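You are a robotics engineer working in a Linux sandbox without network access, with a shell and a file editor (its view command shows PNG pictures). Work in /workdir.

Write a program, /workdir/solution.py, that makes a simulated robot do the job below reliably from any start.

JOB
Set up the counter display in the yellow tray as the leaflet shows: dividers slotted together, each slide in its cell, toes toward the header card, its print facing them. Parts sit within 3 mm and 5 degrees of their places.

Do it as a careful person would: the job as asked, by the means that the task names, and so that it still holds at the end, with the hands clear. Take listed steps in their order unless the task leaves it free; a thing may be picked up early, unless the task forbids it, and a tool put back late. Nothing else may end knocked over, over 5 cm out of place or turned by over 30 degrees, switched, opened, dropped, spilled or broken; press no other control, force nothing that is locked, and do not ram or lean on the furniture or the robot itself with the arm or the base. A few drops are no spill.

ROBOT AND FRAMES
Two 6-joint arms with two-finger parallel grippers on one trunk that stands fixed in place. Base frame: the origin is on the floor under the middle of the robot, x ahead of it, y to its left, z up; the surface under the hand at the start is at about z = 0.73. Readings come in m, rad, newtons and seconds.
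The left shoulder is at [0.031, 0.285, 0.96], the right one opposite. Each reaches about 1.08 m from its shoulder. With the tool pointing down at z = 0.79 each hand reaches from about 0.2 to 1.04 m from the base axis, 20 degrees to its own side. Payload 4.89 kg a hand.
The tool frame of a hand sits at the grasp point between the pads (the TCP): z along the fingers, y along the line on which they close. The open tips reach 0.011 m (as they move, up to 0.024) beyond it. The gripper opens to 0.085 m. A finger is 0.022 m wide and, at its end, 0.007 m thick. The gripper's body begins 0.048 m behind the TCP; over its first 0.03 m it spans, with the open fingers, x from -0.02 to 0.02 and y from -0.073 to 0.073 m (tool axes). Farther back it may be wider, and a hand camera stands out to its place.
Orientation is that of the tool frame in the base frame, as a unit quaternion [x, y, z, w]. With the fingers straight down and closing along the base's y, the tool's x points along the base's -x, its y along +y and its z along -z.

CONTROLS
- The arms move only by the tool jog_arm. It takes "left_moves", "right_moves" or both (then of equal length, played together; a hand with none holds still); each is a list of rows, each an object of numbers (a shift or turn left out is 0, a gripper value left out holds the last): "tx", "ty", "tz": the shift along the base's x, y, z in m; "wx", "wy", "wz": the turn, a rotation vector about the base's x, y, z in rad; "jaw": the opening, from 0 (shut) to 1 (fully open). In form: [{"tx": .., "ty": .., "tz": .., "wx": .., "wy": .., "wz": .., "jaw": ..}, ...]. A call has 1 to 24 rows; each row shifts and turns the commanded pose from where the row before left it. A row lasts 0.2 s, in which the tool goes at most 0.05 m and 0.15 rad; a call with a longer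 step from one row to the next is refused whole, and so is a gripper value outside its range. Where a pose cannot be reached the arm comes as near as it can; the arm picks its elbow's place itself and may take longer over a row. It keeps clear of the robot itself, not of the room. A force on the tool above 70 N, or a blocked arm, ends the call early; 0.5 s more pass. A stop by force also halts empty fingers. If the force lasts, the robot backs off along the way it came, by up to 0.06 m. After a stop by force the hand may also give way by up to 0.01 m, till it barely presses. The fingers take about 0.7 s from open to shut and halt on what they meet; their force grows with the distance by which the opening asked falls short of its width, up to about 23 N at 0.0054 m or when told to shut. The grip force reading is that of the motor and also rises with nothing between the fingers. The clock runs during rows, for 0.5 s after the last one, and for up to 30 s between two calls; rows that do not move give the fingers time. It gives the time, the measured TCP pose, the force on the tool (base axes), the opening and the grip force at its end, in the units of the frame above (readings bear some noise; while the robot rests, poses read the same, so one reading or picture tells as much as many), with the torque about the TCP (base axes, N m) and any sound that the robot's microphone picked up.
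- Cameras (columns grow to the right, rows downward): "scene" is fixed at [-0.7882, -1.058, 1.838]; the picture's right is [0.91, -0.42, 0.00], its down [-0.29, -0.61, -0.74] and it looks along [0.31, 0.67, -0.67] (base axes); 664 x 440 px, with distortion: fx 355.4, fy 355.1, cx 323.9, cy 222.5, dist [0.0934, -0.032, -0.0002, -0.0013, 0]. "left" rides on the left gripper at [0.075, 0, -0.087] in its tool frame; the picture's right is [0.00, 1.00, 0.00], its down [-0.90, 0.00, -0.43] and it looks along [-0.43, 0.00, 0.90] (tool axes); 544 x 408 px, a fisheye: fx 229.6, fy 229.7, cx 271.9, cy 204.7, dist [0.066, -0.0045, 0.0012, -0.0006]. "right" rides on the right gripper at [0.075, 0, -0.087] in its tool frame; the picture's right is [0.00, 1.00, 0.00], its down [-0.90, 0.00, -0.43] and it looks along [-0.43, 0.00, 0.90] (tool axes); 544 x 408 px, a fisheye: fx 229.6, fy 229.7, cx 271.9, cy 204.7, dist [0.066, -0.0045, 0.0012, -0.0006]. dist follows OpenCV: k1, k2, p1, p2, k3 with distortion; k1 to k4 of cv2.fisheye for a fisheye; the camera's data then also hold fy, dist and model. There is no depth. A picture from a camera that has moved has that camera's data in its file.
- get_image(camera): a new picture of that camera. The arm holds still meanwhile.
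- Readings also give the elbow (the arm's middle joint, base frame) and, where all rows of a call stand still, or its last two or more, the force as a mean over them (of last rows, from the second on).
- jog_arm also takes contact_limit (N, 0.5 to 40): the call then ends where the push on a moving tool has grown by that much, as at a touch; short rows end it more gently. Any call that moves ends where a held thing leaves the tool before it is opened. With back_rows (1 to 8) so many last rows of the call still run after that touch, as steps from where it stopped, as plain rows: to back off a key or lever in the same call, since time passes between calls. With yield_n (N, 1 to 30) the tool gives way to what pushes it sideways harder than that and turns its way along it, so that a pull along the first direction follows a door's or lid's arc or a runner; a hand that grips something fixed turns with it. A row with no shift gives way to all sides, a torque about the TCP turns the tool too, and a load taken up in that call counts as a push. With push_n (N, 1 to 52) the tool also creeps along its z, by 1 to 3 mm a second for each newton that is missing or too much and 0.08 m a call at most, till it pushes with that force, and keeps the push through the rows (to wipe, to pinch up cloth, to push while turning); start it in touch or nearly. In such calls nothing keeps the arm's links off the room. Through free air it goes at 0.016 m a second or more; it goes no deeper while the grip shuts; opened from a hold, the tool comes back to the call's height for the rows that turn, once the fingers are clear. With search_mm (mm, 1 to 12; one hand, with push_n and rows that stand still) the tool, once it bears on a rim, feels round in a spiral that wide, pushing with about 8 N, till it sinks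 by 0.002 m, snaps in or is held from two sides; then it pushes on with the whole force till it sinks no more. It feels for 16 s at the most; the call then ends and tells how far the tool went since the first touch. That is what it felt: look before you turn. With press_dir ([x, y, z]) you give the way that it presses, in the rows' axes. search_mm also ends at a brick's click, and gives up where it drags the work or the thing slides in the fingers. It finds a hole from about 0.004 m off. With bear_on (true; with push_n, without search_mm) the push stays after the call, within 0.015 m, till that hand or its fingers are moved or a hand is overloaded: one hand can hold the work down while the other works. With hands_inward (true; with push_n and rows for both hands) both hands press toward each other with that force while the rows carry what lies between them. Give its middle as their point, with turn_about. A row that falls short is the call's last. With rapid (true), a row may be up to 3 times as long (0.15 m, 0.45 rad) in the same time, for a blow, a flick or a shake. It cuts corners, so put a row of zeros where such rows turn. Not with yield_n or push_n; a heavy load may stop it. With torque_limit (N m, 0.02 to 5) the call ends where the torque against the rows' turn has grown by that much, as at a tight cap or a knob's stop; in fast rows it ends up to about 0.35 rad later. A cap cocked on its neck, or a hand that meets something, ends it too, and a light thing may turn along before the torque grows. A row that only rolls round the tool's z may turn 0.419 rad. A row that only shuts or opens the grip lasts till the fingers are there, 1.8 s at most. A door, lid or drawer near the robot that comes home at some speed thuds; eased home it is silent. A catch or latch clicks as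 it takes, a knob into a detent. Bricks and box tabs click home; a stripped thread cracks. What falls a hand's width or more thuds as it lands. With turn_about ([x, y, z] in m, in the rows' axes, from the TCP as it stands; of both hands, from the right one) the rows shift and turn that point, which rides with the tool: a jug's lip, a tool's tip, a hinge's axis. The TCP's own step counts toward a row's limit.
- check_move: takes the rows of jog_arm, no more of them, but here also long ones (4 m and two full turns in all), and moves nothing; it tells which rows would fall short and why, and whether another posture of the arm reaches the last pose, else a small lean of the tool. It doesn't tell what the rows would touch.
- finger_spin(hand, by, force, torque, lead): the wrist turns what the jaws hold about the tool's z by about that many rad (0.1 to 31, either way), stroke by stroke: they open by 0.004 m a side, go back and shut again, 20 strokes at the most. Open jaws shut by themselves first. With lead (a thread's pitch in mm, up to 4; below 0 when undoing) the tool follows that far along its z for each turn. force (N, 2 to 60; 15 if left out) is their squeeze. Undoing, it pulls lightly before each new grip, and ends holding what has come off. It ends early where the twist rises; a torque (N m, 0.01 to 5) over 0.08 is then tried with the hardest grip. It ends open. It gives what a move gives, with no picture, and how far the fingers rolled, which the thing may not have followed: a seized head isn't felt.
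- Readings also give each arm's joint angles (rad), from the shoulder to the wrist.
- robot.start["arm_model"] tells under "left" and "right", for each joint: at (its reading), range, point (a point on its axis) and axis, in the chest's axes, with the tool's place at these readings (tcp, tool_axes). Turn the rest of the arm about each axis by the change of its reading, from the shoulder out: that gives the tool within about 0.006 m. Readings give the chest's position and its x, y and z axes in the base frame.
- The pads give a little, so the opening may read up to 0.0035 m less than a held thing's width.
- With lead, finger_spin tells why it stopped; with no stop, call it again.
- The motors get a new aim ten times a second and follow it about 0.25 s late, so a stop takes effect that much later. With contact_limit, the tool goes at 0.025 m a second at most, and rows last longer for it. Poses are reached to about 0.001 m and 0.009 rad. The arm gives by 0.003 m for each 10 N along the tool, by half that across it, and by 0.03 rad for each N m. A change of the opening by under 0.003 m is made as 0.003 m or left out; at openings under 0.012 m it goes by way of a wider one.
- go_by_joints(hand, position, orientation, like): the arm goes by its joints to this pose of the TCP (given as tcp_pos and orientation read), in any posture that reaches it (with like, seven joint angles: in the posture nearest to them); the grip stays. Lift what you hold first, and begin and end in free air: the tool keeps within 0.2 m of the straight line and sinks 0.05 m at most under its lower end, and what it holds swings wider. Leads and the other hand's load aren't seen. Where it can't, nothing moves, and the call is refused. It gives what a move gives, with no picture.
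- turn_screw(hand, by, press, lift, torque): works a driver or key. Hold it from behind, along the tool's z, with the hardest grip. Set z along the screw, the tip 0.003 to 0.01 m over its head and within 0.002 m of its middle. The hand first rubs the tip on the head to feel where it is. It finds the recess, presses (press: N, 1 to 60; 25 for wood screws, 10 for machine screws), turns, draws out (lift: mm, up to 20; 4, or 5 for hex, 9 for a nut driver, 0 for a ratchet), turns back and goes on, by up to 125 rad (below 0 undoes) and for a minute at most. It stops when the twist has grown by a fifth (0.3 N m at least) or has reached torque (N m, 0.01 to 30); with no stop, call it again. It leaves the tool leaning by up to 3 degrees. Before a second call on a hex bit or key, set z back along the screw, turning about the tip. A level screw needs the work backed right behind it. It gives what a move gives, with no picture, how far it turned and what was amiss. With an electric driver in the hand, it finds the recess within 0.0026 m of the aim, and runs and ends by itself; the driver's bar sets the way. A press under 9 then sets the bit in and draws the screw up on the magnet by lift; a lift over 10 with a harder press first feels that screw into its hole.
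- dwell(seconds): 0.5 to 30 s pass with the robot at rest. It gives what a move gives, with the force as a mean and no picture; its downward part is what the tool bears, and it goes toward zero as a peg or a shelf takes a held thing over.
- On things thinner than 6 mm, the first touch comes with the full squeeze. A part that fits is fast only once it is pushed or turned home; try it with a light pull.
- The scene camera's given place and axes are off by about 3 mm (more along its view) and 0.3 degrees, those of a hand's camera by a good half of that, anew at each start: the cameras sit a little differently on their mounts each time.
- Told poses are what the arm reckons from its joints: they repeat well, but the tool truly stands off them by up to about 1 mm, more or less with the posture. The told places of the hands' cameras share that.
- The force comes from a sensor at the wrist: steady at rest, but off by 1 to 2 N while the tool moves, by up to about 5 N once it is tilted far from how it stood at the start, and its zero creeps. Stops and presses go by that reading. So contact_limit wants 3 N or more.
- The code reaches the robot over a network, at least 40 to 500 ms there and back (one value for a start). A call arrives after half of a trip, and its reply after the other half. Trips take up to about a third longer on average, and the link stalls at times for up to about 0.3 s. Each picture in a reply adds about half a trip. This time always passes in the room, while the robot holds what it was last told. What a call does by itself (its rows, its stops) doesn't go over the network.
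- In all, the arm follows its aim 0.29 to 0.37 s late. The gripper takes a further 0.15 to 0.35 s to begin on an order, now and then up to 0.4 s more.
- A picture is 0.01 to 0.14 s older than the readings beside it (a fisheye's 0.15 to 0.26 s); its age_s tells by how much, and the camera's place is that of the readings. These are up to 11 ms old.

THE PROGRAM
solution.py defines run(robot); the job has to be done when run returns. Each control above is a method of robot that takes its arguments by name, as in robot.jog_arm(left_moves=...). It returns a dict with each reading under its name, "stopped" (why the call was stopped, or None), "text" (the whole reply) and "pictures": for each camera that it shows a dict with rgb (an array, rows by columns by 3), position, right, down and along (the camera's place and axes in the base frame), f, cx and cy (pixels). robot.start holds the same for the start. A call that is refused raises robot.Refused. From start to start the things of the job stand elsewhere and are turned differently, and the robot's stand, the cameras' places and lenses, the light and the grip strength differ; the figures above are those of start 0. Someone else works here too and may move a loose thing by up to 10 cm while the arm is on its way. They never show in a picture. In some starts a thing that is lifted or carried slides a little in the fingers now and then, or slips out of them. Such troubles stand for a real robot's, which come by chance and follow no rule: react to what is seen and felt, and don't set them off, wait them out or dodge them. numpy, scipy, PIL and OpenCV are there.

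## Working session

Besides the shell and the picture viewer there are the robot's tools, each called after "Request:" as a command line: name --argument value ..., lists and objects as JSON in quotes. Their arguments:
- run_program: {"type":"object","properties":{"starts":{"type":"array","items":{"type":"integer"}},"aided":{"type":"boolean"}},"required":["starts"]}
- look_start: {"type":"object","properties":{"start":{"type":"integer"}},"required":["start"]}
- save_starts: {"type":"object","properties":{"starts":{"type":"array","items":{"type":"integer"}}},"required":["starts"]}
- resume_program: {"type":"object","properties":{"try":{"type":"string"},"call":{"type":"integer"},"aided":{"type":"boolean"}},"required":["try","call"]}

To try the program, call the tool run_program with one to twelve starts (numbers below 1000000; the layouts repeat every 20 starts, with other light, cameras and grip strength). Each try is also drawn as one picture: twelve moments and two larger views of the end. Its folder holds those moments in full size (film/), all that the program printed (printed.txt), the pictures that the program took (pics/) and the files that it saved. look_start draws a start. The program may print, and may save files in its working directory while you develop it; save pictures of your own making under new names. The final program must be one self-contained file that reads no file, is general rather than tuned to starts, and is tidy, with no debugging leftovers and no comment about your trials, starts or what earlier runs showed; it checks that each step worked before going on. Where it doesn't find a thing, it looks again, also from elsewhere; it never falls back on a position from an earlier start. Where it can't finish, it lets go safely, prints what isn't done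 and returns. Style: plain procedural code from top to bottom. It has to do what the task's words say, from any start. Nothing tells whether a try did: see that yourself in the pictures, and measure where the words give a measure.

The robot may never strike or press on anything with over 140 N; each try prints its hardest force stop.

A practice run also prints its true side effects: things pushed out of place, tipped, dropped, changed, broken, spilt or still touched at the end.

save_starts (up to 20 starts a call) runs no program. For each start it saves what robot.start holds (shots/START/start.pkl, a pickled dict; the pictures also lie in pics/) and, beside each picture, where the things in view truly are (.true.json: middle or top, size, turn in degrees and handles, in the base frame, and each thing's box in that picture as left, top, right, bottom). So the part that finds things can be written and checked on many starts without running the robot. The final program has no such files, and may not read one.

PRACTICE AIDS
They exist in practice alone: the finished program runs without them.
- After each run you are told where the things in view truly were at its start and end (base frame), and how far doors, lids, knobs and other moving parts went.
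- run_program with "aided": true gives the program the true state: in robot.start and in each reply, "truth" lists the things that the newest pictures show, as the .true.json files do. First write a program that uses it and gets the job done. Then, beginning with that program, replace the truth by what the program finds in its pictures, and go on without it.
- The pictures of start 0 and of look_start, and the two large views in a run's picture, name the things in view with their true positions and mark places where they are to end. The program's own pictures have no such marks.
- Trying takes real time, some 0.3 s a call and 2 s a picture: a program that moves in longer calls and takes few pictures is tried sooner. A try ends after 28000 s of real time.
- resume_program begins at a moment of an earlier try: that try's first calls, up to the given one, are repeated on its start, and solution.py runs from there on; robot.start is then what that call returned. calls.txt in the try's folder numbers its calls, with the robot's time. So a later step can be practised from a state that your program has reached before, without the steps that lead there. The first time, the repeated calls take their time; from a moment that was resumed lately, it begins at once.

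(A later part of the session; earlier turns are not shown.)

```bash
cd /workdir; wc -l src/*.py; cat src/h_slides.py
```

```text
  116 src/a_head.py
  198 src/b_vision.py
  215 src/c_cards.py
  112 src/d_slides.py
  146 src/e_arms.py
   83 src/f_tray.py
  389 src/g_cards.py
  227 src/h_slides.py
   81 src/i_run.py
 1567 total


# ---------------------------------------------------------------- setting the slides

def cell_of(colour, foot):
    row, column = {"blue": (1, 1), "pink": (1, -1), "orange": (-1, 1), "green": (-1, -1)}[colour]
    return pose((CROSS_X + row * CELL_X / 2, (column + SIDE[foot] / 2) * CELL_Y, FLOOR))


def strap_grip(yaw, lean):
    """The tool's pose in a slide's frame for a grip on the strap, fore and aft, with the tips above the sole."""
    high = 0.019 + 0.011 * abs(np.sin(np.radians(lean))) + 0.014 * np.cos(np.radians(lean))
    return tool((STRAP, 0, high), yaw, lean) @ pose(-0.008 * Z)


def can_reach(hand, target):
    """Whether a hand can work at this pose and above it, with its body and its camera higher than the tray."""
    return (abs(heading(target)) < 135 and tilt_of(target) > 133 and placed(target, CAMERA)[2] > TABLE + 0.085
            and all(slack(hand, shifted(target, lift * Z)) > SPARE for lift in (0, CARRY)))


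def slide_grip(places):
    """A grip with which the right arm reaches a slide at all these places, or None."""
    side = -90 if places[-1][0, 0] > 0 else 90
    for yaw, lean in ((side, -25), (side, -12), (side, 0), (-side, 0), (-side, 15), (side, 15)):
        if all(can_reach("right", place @ strap_grip(yaw, lean)) for place in places):
            return strap_grip(yaw, lean)
    return None


def nearly_at(hand, place, grip):
    """The pose closest to its place, rolled if need be, to which a hand can bring a slide; or None."""
    for roll in sorted(range(-35, 36, 5), key=abs):
        slide = place @ pose((0, 0, 0.016 + 0.02 * abs(np.sin(np.radians(roll)))), roll=roll) @ pose(-0.016 * Z)
        if can_reach(hand, slide @ grip):
            return slide
    return None


def look_down_on(w, slide, grip):
    """A picture from straight above a slide, with the hand turned as for this grip."""
    return look_from(w, "right", camera_at(slide[:3, 3] + 0.19 * Z, heading(slide @ grip), -25), TABLE + 0.1)


def find_slide(w, colour):
    """A slide of this colour that has not been set yet."""
    done = [w.tray @ cell_of(*slide) for slide in w.done]
    for x, y, yaw in ((0.02, -0.54, -90), (0.05, -0.2, 90), (-0.05, -0.7, -90), (0.0, -0.3, -90), (0.0, 0.1, -90)):
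        view = look_from(w, "right", camera_over(w.tray, (x - w.shoved, y, 0.31), yaw, -15))
        for slide in search_slides(view, colour):
            if all(gap(slide, cell)[0] > 0.03 for cell in done):
                return slide
    raise Trouble(f"no {colour} slide was found")


def read_slide(w, colour, slide, grip):
    """The exact pose of a slide, and its foot."""
    view = look_down_on(w, slide, grip)
    slide, share = fit_slide(view, slide, colour)
    if share < 0.7:
        raise Trouble(f"the {colour} slide is not where it was")
    scores = word_scores(view, slide)
    foot = max(scores, key=scores.get)
    if scores[foot] < max(0.4, scores[OTHER[foot]] + 0.08):
        raise Trouble(f"the word on the {colour} slide could not be read")
    if (colour, foot) in w.done:
        raise Trouble(f"both {colour} slides read as {foot} ones")
    return slide, foot


def draw_slide_near(w, slide):
    """Takes a slide that is out of reach by the sides of its heel, and draws it toward the arm."""
    grip = tool((-0.04, 0, 0.01), 0 if slide[0, 0] > 0 else 180, 35) @ pose(-0.021 * Z)
    travel(w, "right", shifted(slide @ grip, 0.05 * Z), opening=0.054)
    if feel(w, "right", slide @ grip) > 0.005:
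        raise Trouble("the fingers met something beside the slide")
    set_jaws(w, "right", 0.033)
    feel(w, "right", shifted(w.at["right"], -0.045 * facing(slide)[:3, 0]), 10)
    let_go(w, "right", 0.054)


def take_slide(w, hand, slide, grip):
    w.hand, w.grip, w.spot = hand, grip, slide
    move(w, hand, shifted(slide @ grip, 0.032 * Z), pace=0.02, opening=SLIDE_OPEN)
    if feel(w, hand, slide @ grip) > 0.009:
        raise Trouble("the fingers met something above the slide")
    grasp(w, hand, SLIDE_SHUT, (SLIDE_SHUT, STRAP_LONG))


def take_from_table(w, colour):
    cells = [w.tray @ cell_of(colour, foot) for foot in SIDE]
    for _ in range(4):
        slide = find_slide(w, colour)
        grip = slide_grip([slide, *cells])
        if grip is not None:
            slide, foot = read_slide(w, colour, slide, grip)
            w.slide = colour, foot
            return take_slide(w, "right", slide, grip)
        draw_slide_near(w, slide)
    raise Trouble(f"the {colour} slide is out of reach")


def find_stray(w, colour):
    """The pose of a slide that has left the fingers, from pictures all round the place; or None."""
    others = [w.tray @ cell_of(*slide) for slide in w.done if slide[0] == colour]
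    for yaws, out in (((-100, 0, 100), 0.1), ((120, 40, -60), 0.13)):
        posts = [pose((*w.spot[:2, 3], TABLE), yaw) @ camera_at((-out, 0, 0.25), lean=10) for yaw in yaws]
        slide = search_stray([look_from(w, "right", post) for post in posts], colour, w.spot[:3, 3], others)
        if slide is not None:
            return slide
    return None


def take_stray(w, slide):
    """Takes a slide, however it lies, with the hand and the grip that bring it best into its cell."""
    choices = []
    for hand, yaw, lean in product(SIDE, (-90, 90), range(-95, 96, 5)):
        grip = strap_grip(yaw, lean)
        laid = nearly_at(hand, w.tray @ cell_of(*w.slide), grip)
        if laid is not None and can_reach(hand, slide @ grip):
            cost = (180 - tilt_of(slide @ grip)) ** 2 + 0.5 * lean ** 2 + 3 * tilt_of(laid) ** 2
            choices.append((cost + 400 * (hand == "left"), hand, yaw, lean))
    if not choices:
        raise Trouble("the slide lies so that it cannot be taken")
    _, hand, yaw, lean = min(choices)
    park(w, OTHER[hand])
    travel(w, hand, shifted(slide @ strap_grip(yaw, lean), 0.04 * Z), opening=SLIDE_OPEN)
    take_slide(w, hand, slide, strap_grip(yaw, lean))


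def see_slide(w):
    """Finds how the slide lies in the fingers."""
    view = look(w, w.hand)
    see_tray(w, view)
    model = slide_model(w.slide[0], (w.width[w.hand] + 0.003) / STRAP_LONG)
    for spread in ([0.0001, 0.003, 0.0005, 1, 0.3, 0.5], [0.001, 0.008, 0.005, 12, 2, 4]):
        slide, share = fit_pose([view], w.at[w.hand] @ inverse(w.grip), model, spread, (8, 5, 3, 2))
        if share > 0.6:
            break
    if share > 0.45:
        w.grip = inverse(slide) @ w.at[w.hand]


def laying(w, lift):
    """The tool pose that holds the slide so high above its place."""
    if not w.holds[w.hand]:
        raise Trouble("the slide slipped out of the fingers")
    slide = nearly_at(w.hand, w.tray @ cell_of(*w.slide), w.grip)
    if slide is None:
        raise Trouble("the slide's cell is out of reach")
    return shifted(slide @ w.grip, lift * Z)


def carry_slide(w):
    above = laying(w, CARRY)
    travel(w, w.hand, above, max(above[2, 3], w.at[w.hand][2, 3] + 0.05), pace=0.03)
    see_slide(w)
    move(w, w.hand, laying(w, 0.042), pace=0.01)


def lay_slide(w):
    """Corrects the held slide just above its cell's floor, and lets go of it."""
    def upright(at):
        slide = at @ inverse(w.grip)
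        return pose(slide[:3, 3], yaw_of(slide))

    if feel(w, w.hand, laying(w, 0.003), 3) > 0.008:
        raise Trouble("the slide did not enter its cell")
    see_slide(w)
    for _ in range(3):
        target = upright(laying(w, 0.001)) @ inverse(upright(w.at[w.hand])) @ w.at[w.hand]
        feel(w, w.hand, target, 3, 0.002)
        if np.linalg.norm((target - w.at[w.hand])[:2, 3]) < 0.0007:
            break
    let_go(w, w.hand, SLIDE_OPEN - 0.004)


def settle_slide(w):
    """Measures the slide in its cell, and shifts it until it lies true."""
    park(w, "left")
    colour, cell = w.slide[0], cell_of(*w.slide)
    for tries_left in (2, 1, 0):
        grip = slide_grip([w.tray @ cell])
        if grip is None:
            raise Trouble("the tray is out of reach")
        view = look_down_on(w, w.tray @ cell, grip)
        see_tray(w, view)
        slide, share = fit_slide(view, w.tray @ cell, colour)
        distance, angle = gap(slide, w.tray @ cell)
        if share < 0.7 or distance > 0.012:
            raise Trouble(f"the {colour} slide is not lying in its cell")
        if distance < (0.0018 if tries_left else 0.0025) and angle < (3 if tries_left else 4):
            w.done.append(w.slide)
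            w.slide = None
            return
        if tries_left:
            take_slide(w, "right", slide, grip)
            lay_slide(w)
    raise Trouble(f"the {colour} slide does not stay in its place")


def set_slide(w, colour):
    park(w, "left")
    stray = find_stray(w, colour) if w.slide else None
    if stray is None or (tilt_of(stray) < 10 and stray[2, 3] < TABLE + 0.008 and gap(stray, w.tray)[0] > TRAY_X):
        take_from_table(w, colour)
    elif np.any(np.greater(gap(stray, w.tray @ cell_of(*w.slide)), (0.01, 10))):
        take_stray(w, stray)
    if w.holds[w.hand]:
        carry_slide(w)
        lay_slide(w)
    settle_slide(w)


def check_slides(w):
    """Looks at all slides together, and closely at any that seems to have been shifted."""
    if w.slide:
        set_slide(w, w.slide[0])
    view = look_from(w, "right", camera_over(w.tray, (0, -0.06, 0.27), -90, -25))
    see_tray(w, view)
    places = {slide: w.tray @ cell_of(*slide) for slide in w.done}
    for slide, place in places.items():
        seen, share = fit_slide(view, place, slide[0], (4, 2, 2))
        if share < 0.4 or np.any(np.greater(gap(seen, place), (0.002, 3))):
            w.done.remove(slide)
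            w.slide, w.spot = slide, place
            settle_slide(w)
```

```bash
cd /workdir; cat src/d_slides.py
```

```text
# ---------------------------------------------------------------- the slides

def slide_parts():
    """The corners of three convex bodies that make up a slide: heel, forefoot and strap."""
    along = np.array([-67, -66, -63.5, -59, -53, -45, -25, -10, 5, 20, 35, 46, 54, 60, 64, 66.2, 67]) / 1000
    half = np.array([0, 7.4, 13.2, 16.8, 19.1, 19.8, 19.6, 20.3, 23.9, 25.5, 25.8, 24.2, 21.2, 17.2, 12.5, 5.3, 0])
    sole = np.array([(x * shrink, side * y * shrink, z) for x, y in zip(along, half / 1000) for side in (1, -1)
                     for z, shrink in ((0.0005, 0.94), (0.006, 1.0), (0.015, 1.01))])
    strap = [(x, wide * np.cos(a), 0.014 + (top - 0.014) * np.sin(a) ** 0.62)
             for x, wide, top in ((-0.0106, 0.022, 0.043), (0.0135, 0.0245, 0.036), (0.037, 0.026, 0.0265))
             for a in np.linspace(0, 3.14, 13)]
    return [sole[sole[:, 0] < -0.005], sole[sole[:, 0] > -0.015], np.array(strap)]


def slide_model(colour, squash=1.0):
    """The outline that a slide of this colour shows to a camera; a grip on the strap squashes it lengthwise."""
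    parts = [(part - STRAP * X) * (squash, 1, 1) + STRAP * X for part in slide_parts()]

    def outline(view, frame):
        pixels = [project(view, placed(frame, part)).astype(np.float32) for part in parts]
        orders = [cv2.convexHull(corners, returnPoints=False)[:, 0] for corners in pixels]
        edges = []
        for k, (part, order) in enumerate(zip(parts, orders)):
            for a, b in zip(part[order], part[np.roll(order, 1)]):
                if np.linalg.norm(a - b) > 1e-4:
                    inward = part.mean(axis=0) - (a + b) / 2
                    edges += [(k, point) for point in edge(a, b, inward / np.linalg.norm(inward), TINT[colour], 0.004)]
        spots = project(view, placed(frame, [point[0] for _, point in edges]))
        return np.array([point for (k, point), spot in zip(edges, spots.tolist())
                         if all(cv2.pointPolygonTest(pixels[j][orders[j]], spot, True) < -0.2
                                for j in range(len(parts)) if j != k)])

    return outline


def fit_slide(view, guess, colour, reaches=(8, 5, 3, 2)):
    return fit_pose([view], guess, slide_model(colour), flat(0.01, 8), reaches)


def fit_either_way(view, guess, colour):
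    """As fit_slide, where it is not known which end is the heel."""
    return best_of(fit_slide(view, guess @ pose(yaw=turn), colour) for turn in (0, 180))


def colour_mask(rgb, colour):
    hue, saturation = hue_and_saturation(rgb)
    return np.uint8((hue > HUES[colour][0]) & (hue < HUES[colour][1]) & (saturation > 0.22))


def search_slides(view, colour):
    """The poses of the slides of this colour that stand on the table or on the tray's floor."""
    cell = 0.003
    rgb, clear, points = plan_view(view, pose((0.7, -0.1, TABLE + 0.02)), 0.45, 0.7, cell)
    mask = cv2.morphologyEx(colour_mask(rgb, colour) * clear, cv2.MORPH_OPEN, np.ones((3, 3), np.uint8))
    groups = []
    for blob in blobs(mask, 0.003 / cell ** 2):
        spots = points[blob][:, :2]
        if len(spots) < 0.011 / cell ** 2:
            groups.append(spots)
        elif len(spots) < 0.022 / cell ** 2:
            offsets = (spots - spots.mean(axis=0)) @ np.linalg.eigh(np.cov(spots.T))[1]
            groups += [spots[side * offset > 0] for offset in offsets.T for side in (1, -1)]
    fits = []
    for spots in groups:
        axis = np.linalg.eigh(np.cov(spots.T))[1][:, 1]
        guess = pose((*spots.mean(axis=0), TABLE), np.degrees(np.arctan2(axis[1], axis[0])))
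        fits.append(fit_either_way(view, guess, colour))
    return [slide for slide, share in sorted(fits, key=lambda found: -found[1]) if share > 0.6]


def search_stray(views, colour, near, others):
    """The pose, however tilted, of the highest slide that these pictures show near a point, or None.
    The space that has its colour in all pictures, less that of the other slides, tells where to start."""
    across, up = np.arange(-0.16, 0.16, 0.004), np.arange(0, 0.12, 0.004)
    grid = np.stack(np.meshgrid(across, across, up, indexing="ij"), -1) + (near[0], near[1], TABLE)
    solid = np.all([sample(colour_mask(view["rgb"], colour), project(view, grid)) for view in views], axis=0)
    for other in others:
        x, y, z = np.moveaxis(placed(inverse(other), grid), -1, 0)
        solid &= (np.abs(x) > 0.07) | (np.abs(y) > 0.03) | (z > np.where(x < -0.02, 0.03, 0.045))
    labels, count = label(solid)
    bodies = [grid[labels == k + 1] for k in range(count) if np.sum(labels == k + 1) > 300]
    found = []
    for body in sorted(bodies, key=lambda body: np.linalg.norm((body.mean(axis=0) - near)[:2]))[:2]:
        axis = np.linalg.eigh(np.cov(body.T))[1][:, 2]
        yaw, pitch = np.degrees([np.arctan2(axis[1], axis[0]), -np.arcsin(axis[2])])
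        starts = [pose(body.mean(axis=0), yaw, pitch, roll) @ pose(yaw=turn) @ pose((-0.003, 0, -0.016))
                  for roll in range(0, 360, 45) for turn in (0, 180)]
        fits = [fit_pose(views, start, slide_model(colour), [0.01] * 3 + [25, 10, 10], (12, 7, 4)) for start in starts]
        slide, share = fit_pose(views, best_of(fits)[0], slide_model(colour), [0.005] * 3 + [10, 5, 5])
        if share > 0.5:
            found.append(slide)
    return max(found, key=lambda slide: placed(slide, 0.016 * Z)[2], default=None)


def word_scores(view, slide):
    """How well each foot's word matches the print on a slide's heel."""
    cell = 0.00025
    grey = plan_view(view, slide @ pose((-0.053, 0, 0.015), 180), 0.0065, 0.0135, cell)[0].mean(axis=2)

    def relief(image):
        return cv2.GaussianBlur(image, (0, 0), 1.5) - cv2.GaussianBlur(image, (0, 0), 6)

    scores = {}
    for foot, strokes in WORDS.items():
        ink = np.zeros(grey.shape, np.uint8)
        lines = [np.int32(16 * (np.reshape(stroke, (-1, 2)) / 1000 + (0.0135, 0.0065)) / cell) for stroke in strokes]
        cv2.polylines(ink, lines, False, 255, 4, cv2.LINE_AA, 4)
        word = relief(-cv2.GaussianBlur(np.float32(ink), (0, 0), 1.5))[10:-10, 12:-12]
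        scores[foot] = cv2.matchTemplate(relief(grey), word, cv2.TM_CCOEFF_NORMED).max()
    return scores
```

```bash
cd /workdir; cat src/a_head.py src/b_vision.py
```

```text
"""Set up the counter display: four dividers, eight slides and the header card, in the leaflet's order."""
from itertools import product
from types import SimpleNamespace

import cv2
import numpy as np
from scipy.ndimage import label
from scipy.optimize import least_squares
from scipy.spatial.transform import Rotation

# Lengths are in m and angles in degrees. A pose is a 4 x 4 matrix in the base frame.
TABLE = 0.73
X, Y, Z = np.eye(3)
CAMERA = np.array([0.075, 0.0, -0.087])     # a hand's camera in its tool frame
JAW_SPAN = 0.085
SIDE = {"left": 1, "right": -1}
OTHER = {"left": "right", "right": "left"}
TRIES = 8
SPARE = 0.010                               # stretch that an arm keeps in hand

# Tray frame: on the table under the tray's middle, x toward the header slot.
TRAY_X, TRAY_Y = 0.1535, 0.1395
WALL, LINER = 0.003, 0.004
FLOOR, RIM, BACK_RIM = 0.004, 0.040, 0.052
CROSS_X, SLOT_X = -0.002, 0.1485
CELL_X, CELL_Y = 0.146, 0.067               # pitch of the cells

# Card frames: in the middle of the lower edge, x along the card. The header's print faces -y.
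CARD, SLOT = 0.003, 0.004
DIVIDER_HIGH, HEADER_HIGH = 0.034, 0.135
LENGTH = {"cross": 0.272, "long": 0.296, "header": 0.270}
HIGH = {"cross": DIVIDER_HIGH, "long": DIVIDER_HIGH, "header": HEADER_HIGH}
NOTCHES = {"cross": (-CELL_Y, 0, CELL_Y), "long": (0,), "header": ()}      # x of the slots cut into each card
NOTCH_Z = {"cross": 0.024, "long": 0.009, "header": 0.0}

# Stand frame: on the table under the stand's middle, x along its cards, y toward the header.
STAND_X, STAND_Y, STAND_BASE, STAND_RAIL = 0.105, 0.096, 0.008, 0.022
STAND_END = ((STAND_X, STAND_RAIL), (0.110, STAND_BASE), (0.110, 0.0))     # x and z of its end's corners
STAND_SLOTS, HEADER_SLOT = (-0.076, -0.038, 0.0, 0.038), 0.076

# Slide frame: under the middle of the sole, x toward the toes.
STRAP, STRAP_LONG = 0.0135, 0.0476          # x of the strap's middle, and its length
SLIDE_OPEN, SLIDE_SHUT = 0.066, 0.028
CARRY = 0.062                               # height of a carried slide above its place
# For each colour: its hues, and the mix of red, green and blue that sets it off from grey and yellow.
HUES = {"blue": (190, 230), "pink": (315, 355), "orange": (15, 38), "green": (95, 150)}
TINT = {"blue": (-1, 0, 1), "pink": (1, -1.5, 0.5), "orange": (1.3, -1.4, 0.1), "green": (-0.8, 1.1, -0.3)}
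# The pen strokes (mm; right, down, right, down ...) of the word on a slide's heel.
WORDS = {"left": ((-9.4, -2.7, -9.4, 2.7, -6.0, 2.7), (-0.9, -2.7, -4.1, -2.7, -4.1, 2.7, -0.9, 2.7), (-4.1, 0, -1.1, 0),
                  (4.6, -2.7, 1.4, -2.7, 1.4, 2.7), (1.4, 0, 4.4, 0), (5.8, -2.7, 10.2, -2.7), (8.0, -2.7, 8.0, 2.7)),
         "right": ((-10.1, 1.9, -10.1, -2.4, -8.2, -2.4, -7.6, -1.3, -8.3, -0.2, -10.1, -0.2), (-8.5, -0.2, -7.3, 1.9),
                   (-5.6, -2.4, -5.6, 1.9), (-0.6, -2.2, -2.6, -2.4, -3.8, -1.1, -3.8, 0.8, -2.6, 1.9, -0.6, 1.7, -0.6, 0),
                   (1.3, -2.4, 1.3, 1.9), (1.3, -0.3, 4.4, -0.3), (4.4, -2.4, 4.4, 1.9), (6.1, -2.4, 10.0, -2.4),
                   (8.1, -2.4, 8.1, 1.9))}
YELLOW, BROWN, WHITE, LIGHT, ANY = (0.5, 0.5, -1), (1, 0, -1), (0, 0, 1), (0.5, 0.5, 0), (0, 0, 0)


class Trouble(Exception):
    """A step that could not be done."""


# ---------------------------------------------------------------- poses

def pose(at=(0, 0, 0), yaw=0.0, pitch=0.0, roll=0.0):
    matrix = np.eye(4)
    matrix[:3, :3] = Rotation.from_euler("ZYX", [yaw, pitch, roll], degrees=True).as_matrix()
    matrix[:3, 3] = at
    return matrix


HEADER_PLACE = pose((SLOT_X, 0, FLOOR), -90)        # in the tray's frame
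PASSING = pose((0.55, 0.05, TABLE + 0.28), 45)      # a card passes between the hands along this frame's x


def step_pose(step):
    """The pose given by a shift and a rotation vector (rad)."""
    matrix = np.eye(4)
    matrix[:3, :3] = Rotation.from_rotvec(step[3:]).as_matrix()
    matrix[:3, 3] = step[:3]
    return matrix


def tool(at, yaw=0.0, lean=0.0):
    """A tool pose: fingers down, closing along y, camera toward -x; lean brings the wrist toward -x."""
    return pose(at, yaw) @ pose(pitch=180 - lean)


def shifted(frame, by):
    return pose(by) @ frame


def inverse(frame):
    return np.linalg.inv(frame)


def placed(frame, points):
    return np.asarray(points, float) @ frame[:3, :3].T + frame[:3, 3]


def yaw_of(frame):
    return np.degrees(np.arctan2(frame[1, 0], frame[0, 0]))


def tilt_of(frame):
    return np.degrees(np.arccos(np.clip(frame[2, 2], -1, 1)))


def gap(one, other):
    """Distance and angle between two poses."""
    turn = Rotation.from_matrix(one[:3, :3].T @ other[:3, :3]).magnitude()
    return np.linalg.norm(one[:3, 3] - other[:3, 3]), np.degrees(turn)


def wrapped(angle):
    return (angle + 180) % 360 - 180


# ---------------------------------------------------------------- pictures

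def make_view(picture, mount):
    """A picture with its camera pose, a white balance and a mask of the pixels that show the room."""
    told = np.eye(4)
    told[:3, :3] = np.column_stack([picture["right"], picture["down"], picture["along"]])
    told[:3, :3] = Rotation.from_matrix(told[:3, :3]).as_matrix()
    told[:3, 3] = picture["position"]
    rgb = np.asarray(picture["rgb"], np.float32)
    smooth = cv2.GaussianBlur(rgb, (0, 0), 1.0)
    high, low = smooth.max(2), smooth.min(2)
    bright = np.percentile(high, 90)
    grey = (high - low < 0.2 * high) & (high > 0.5 * bright) & (high < 250)
    white = np.median(smooth[grey], axis=0) if grey.sum() > 500 else np.ones(3, np.float32)
    dark = np.uint8((high < 0.3 * bright) & (high - low < 0.1 * bright))
    dark = cv2.morphologyEx(dark, cv2.MORPH_OPEN, np.ones((5, 5), np.uint8))
    return {"rgb": rgb * (white.mean() / white / bright).astype(np.float32), "told": told,
            "pose": told @ step_pose(mount), "clear": 1 - cv2.dilate(dark, np.ones((9, 9), np.uint8)),
            "focal": np.array([picture["f"], picture["fy"]]), "centre": np.array([picture["cx"], picture["cy"]]),
            "lens": np.asarray(picture["dist"], float)}


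def project(view, points):
    local = (np.asarray(points, float) - view["pose"][:3, 3]) @ view["pose"][:3, :3]
    radius = np.hypot(local[..., 0], local[..., 1]) + 1e-12
    angle = np.arctan2(radius, local[..., 2])
    bent = angle * np.polyval(np.r_[view["lens"][::-1], 1.0], np.minimum(angle, 1.5) ** 2)
    return view["centre"] + view["focal"] * local[..., :2] * (bent / radius)[..., None]


def sample(image, pixels):
    """The image's values at an array of pixels; 0 outside."""
    grid = np.asarray(pixels, np.float32).reshape(len(pixels), -1, 2)
    values = cv2.remap(image, grid, None, cv2.INTER_NEAREST if image.dtype == np.uint8 else cv2.INTER_LINEAR)
    return values.reshape(pixels.shape[:-1] + image.shape[2:])


def plan_view(view, frame, half_x, half_y, cell):
    """The picture as it falls on the xy plane of a frame (rows along x), its mask, and the points."""
    x, y = np.meshgrid(np.arange(-half_x, half_x + cell / 2, cell), np.arange(-half_y, half_y + cell / 2, cell),
                       indexing="ij")
    points = placed(frame, np.stack([x, y, np.zeros_like(x)], -1))
    pixels = project(view, points)
    return sample(view["rgb"], pixels), sample(view["clear"], pixels) > 0, points


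def hue_and_saturation(rgb):
    hsv = cv2.cvtColor(cv2.GaussianBlur(rgb, (0, 0), 0.8), cv2.COLOR_RGB2HSV)
    return hsv[..., 0], hsv[..., 1]


def blobs(mask, least):
    """The connected parts of a mask that have at least so many cells, largest first."""
    count, labels, stats, _ = cv2.connectedComponentsWithStats(mask.astype(np.uint8))
    order = sorted(range(1, count), key=lambda k: -stats[k, cv2.CC_STAT_AREA])
    return [labels == k for k in order if stats[k, cv2.CC_STAT_AREA] >= least]


# ---------------------------------------------------------------- fitting models to edges
# A model is an array of edge points; each has its place, the edge's direction, the direction
# toward its brighter side, and the mix of red, green and blue in which that side is brighter
# (with the mix ANY, every change of colour counts).

def edge(start, end, toward, mix, spacing=0.006):
    start, end = np.array(start, float), np.array(end, float)
    length = np.linalg.norm(end - start)
    count = max(1, int(length / spacing))
    return np.array([[start + (end - start) * (k + 0.5) / count, (end - start) / length, toward, mix]
                     for k in range(count)], float)


def find_edges(view, frame, model, reach):
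    """Searches across each model edge. Gives the pixel found, the normal there, its contrast, and
    whether the place is in sight at all."""
    points = placed(frame, model[:, 0])
    pixels = project(view, points)
    along = project(view, points + 1e-3 * model[:, 1] @ frame[:3, :3].T) - pixels
    along /= np.linalg.norm(along, axis=1, keepdims=True) + 1e-12
    across = along[:, ::-1] * [1, -1]
    toward = project(view, points + 1e-3 * model[:, 2] @ frame[:3, :3].T) - pixels
    across *= np.sign(np.sum(across * toward, axis=1, keepdims=True))
    offsets = np.arange(-reach - 1.5, reach + 1.51, 0.25)
    grid = (pixels[:, None, None] + offsets[:, None, None] * across[:, None, None]
            + np.arange(-2, 3)[:, None] * along[:, None, None])
    profile = sample(view["rgb"], grid).mean(axis=2)
    change, middle = profile[:, 6:] - profile[:, :-6], offsets[3:-3]
    rise = np.where(model[:, 3].any(axis=1, keepdims=True), np.einsum("nsc,nc->ns", change, model[:, 3]),
                    np.linalg.norm(change, axis=2) / 2)
    peak = np.zeros(rise.shape, bool)
    peak[:, 3:-3] = (rise[:, 3:-3] >= rise[:, 2:-4]) & (rise[:, 3:-3] > rise[:, 4:-2])
    best = np.clip(np.argmax(np.where(peak, rise, 0) / (1 + (middle / reach) ** 2), axis=1), 3, len(middle) - 4)
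    rows = np.arange(len(model))
    before, top, after = rise[rows, best - 3], rise[rows, best], rise[rows, best + 3]
    offset = middle[best] + np.clip(0.375 * (after - before) / np.maximum(2 * top - before - after, 1e-6), -0.4, 0.4)
    found = pixels + offset[:, None] * across
    in_sight = sample(view["clear"], pixels[:, None] + np.array([-2.0, 2.0])[:, None] * across[:, None]).all(axis=1)
    return found, across, np.where(peak[rows, best] & in_sight, top, 0), in_sight


def agreement(view, frame, model):
    """The share of a model's visible edge points that lie on an edge in the picture."""
    model = model(view, frame) if callable(model) else model
    found, across, contrast, in_sight = find_edges(view, frame, model, 2)
    miss = np.sum((project(view, placed(frame, model[:, 0])) - found) * across, axis=1)
    return np.sum((np.abs(miss) < 1.2) & (contrast > 0.025)) / max(in_sight.sum(), 25)


def fit(arrange, spread, reaches):
    """Finds the parameters (zero at first, with this spread) for which the models lie on the pictures' edges.
    arrange(parameters) lists (view, frame, model); a model may be a function of view and frame."""
    spread = np.asarray(spread, float)
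    scaled = np.zeros(len(spread))
    for reach in reaches:
        scene = arrange(scaled * spread)
        models = [model(view, frame) if callable(model) else model for view, frame, model in scene]
        finds = [find_edges(view, frame, model, reach) for (view, frame, _), model in zip(scene, models)]
        weight = np.clip((np.concatenate([found[2] for found in finds]) - 0.015) / 0.06, 0, 1)

        def cost(values):
            miss = np.concatenate([np.sum((project(view, placed(frame, model[:, 0])) - found[0]) * found[1], axis=1)
                                   for (view, frame, _), model, found in zip(arrange(values * spread), models, finds)])
            return np.r_[weight * np.sign(miss) * np.sqrt(np.log1p((miss / max(0.4, reach / 5)) ** 2)), values]

        scaled = least_squares(cost, scaled, max_nfev=25, xtol=1e-5, ftol=1e-5).x
    return scaled * spread


def fit_pose(views, frame, model, spread, reaches=(6, 4, 2, 2)):
    """Fits one model; gives its pose and agreement. The spread holds shifts and turns in its frame; 0 fixes one."""
    spread = np.r_[spread[:3], np.radians(spread[3:])]
    free = np.eye(6)[spread > 0]
    values = fit(lambda v: [(view, frame @ step_pose(v @ free), model) for view in views], spread[spread > 0], reaches)
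    frame = frame @ step_pose(values @ free)
    return frame, np.mean([agreement(view, frame, model) for view in views])


def best_of(fits):
    return max(fits, key=lambda found: found[1], default=(None, 0))


def flat(shift, turn):
    """The spread of a thing that lies on a level surface."""
    return np.array([shift, shift, 0, 0, 0, turn])


# ---------------------------------------------------------------- the tray

def tray_model(view, frame):
    """The tray's outline as a camera sees it, and the inner edges of its rim."""
    x, y, _ = placed(inverse(frame), view["pose"][:3, 3])
    inner_y, inner_front, inner_back = TRAY_Y - WALL - LINER, WALL + LINER - TRAY_X, TRAY_X - WALL - 2 * LINER
    edges = [edge((TRAY_X - WALL, -0.134, BACK_RIM), (TRAY_X - WALL, 0.134, BACK_RIM), X, LIGHT)]
    for side in (1, -1):
        z = 0.0007 if side * y > TRAY_Y else RIM
        edges.append(edge((-0.148, side * TRAY_Y, z), (0.135, side * TRAY_Y, z), -side * Y, YELLOW))
        z = 0.0007 if side * x > TRAY_X else BACK_RIM if side > 0 else RIM
        edges.append(edge((side * TRAY_X, -0.134, z), (side * TRAY_X, 0.134, z), -side * X, YELLOW))
        for a, b in ((-0.142, -0.012), (0.008, 0.138)):
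            edges.append(edge((a, side * inner_y, RIM), (b, side * inner_y, RIM), side * Y, LIGHT))
        for a, b in ((0.01 * side, 0.058 * side), (0.076 * side, 0.128 * side)):
            edges.append(edge((inner_front, a, RIM), (inner_front, b, RIM), -X, LIGHT))
            edges.append(edge((inner_back, a, RIM), (inner_back, b, RIM), X, LIGHT))
    return np.concatenate(edges)


def fit_tray(view, guess, reaches=(6, 4, 2, 2)):
    """The tray's pose near a guess, and the lesser agreement of its lengthwise and its crosswise edges."""
    tray, _ = fit_pose([view], guess, tray_model, flat(0.01, 3), reaches)
    model = tray_model(view, tray)
    lengthwise = np.abs(model[:, 1, 0]) > 0.5
    return tray, min(agreement(view, tray, model[lengthwise]), agreement(view, tray, model[~lengthwise]))


def search_tray(view):
    """The tray's pose from a picture that shows all or most of it, or None."""
    cell = 0.003
    rgb, clear, points = plan_view(view, pose((0.7, 0.0, TABLE + RIM)), 0.45, 0.6, cell)
    hue, saturation = hue_and_saturation(rgb)
    yellow = ((hue > 39) & (hue < 68) & (saturation > 0.3) & clear).astype(np.uint8)
    yellow = cv2.morphologyEx(yellow, cv2.MORPH_CLOSE, np.ones((7, 7), np.uint8))
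    for blob in blobs(yellow, 0.02 / cell ** 2)[:1]:
        middle, _, angle = cv2.minAreaRect(points[blob][:, :2].astype(np.float32))
        fits = [fit_tray(view, pose((*middle, TABLE), angle + turn), (14, 8, 4, 2)) for turn in (0, 90, 180, 270)]
        tray, share = best_of(fits)
        if share > 0.55:
            return tray
    return None


def fit_mount(views, tray):
    """How a camera really sits on its hand, from pictures of the tray taken with the hand turned about."""
    def arrange(values):
        frame = tray @ pose((values[0], values[1], 0), values[2])
        return [(dict(view, pose=view["told"] @ step_pose(values[3:])), frame, tray_model) for view in views]

    values = fit(arrange, [0.01, 0.01, 3] + [0.002] * 3 + [0.003] * 3, (12, 8, 4, 2, 2))
    return values[3:], arrange(values)[0][1], min(agreement(*part) for part in arrange(values))
```

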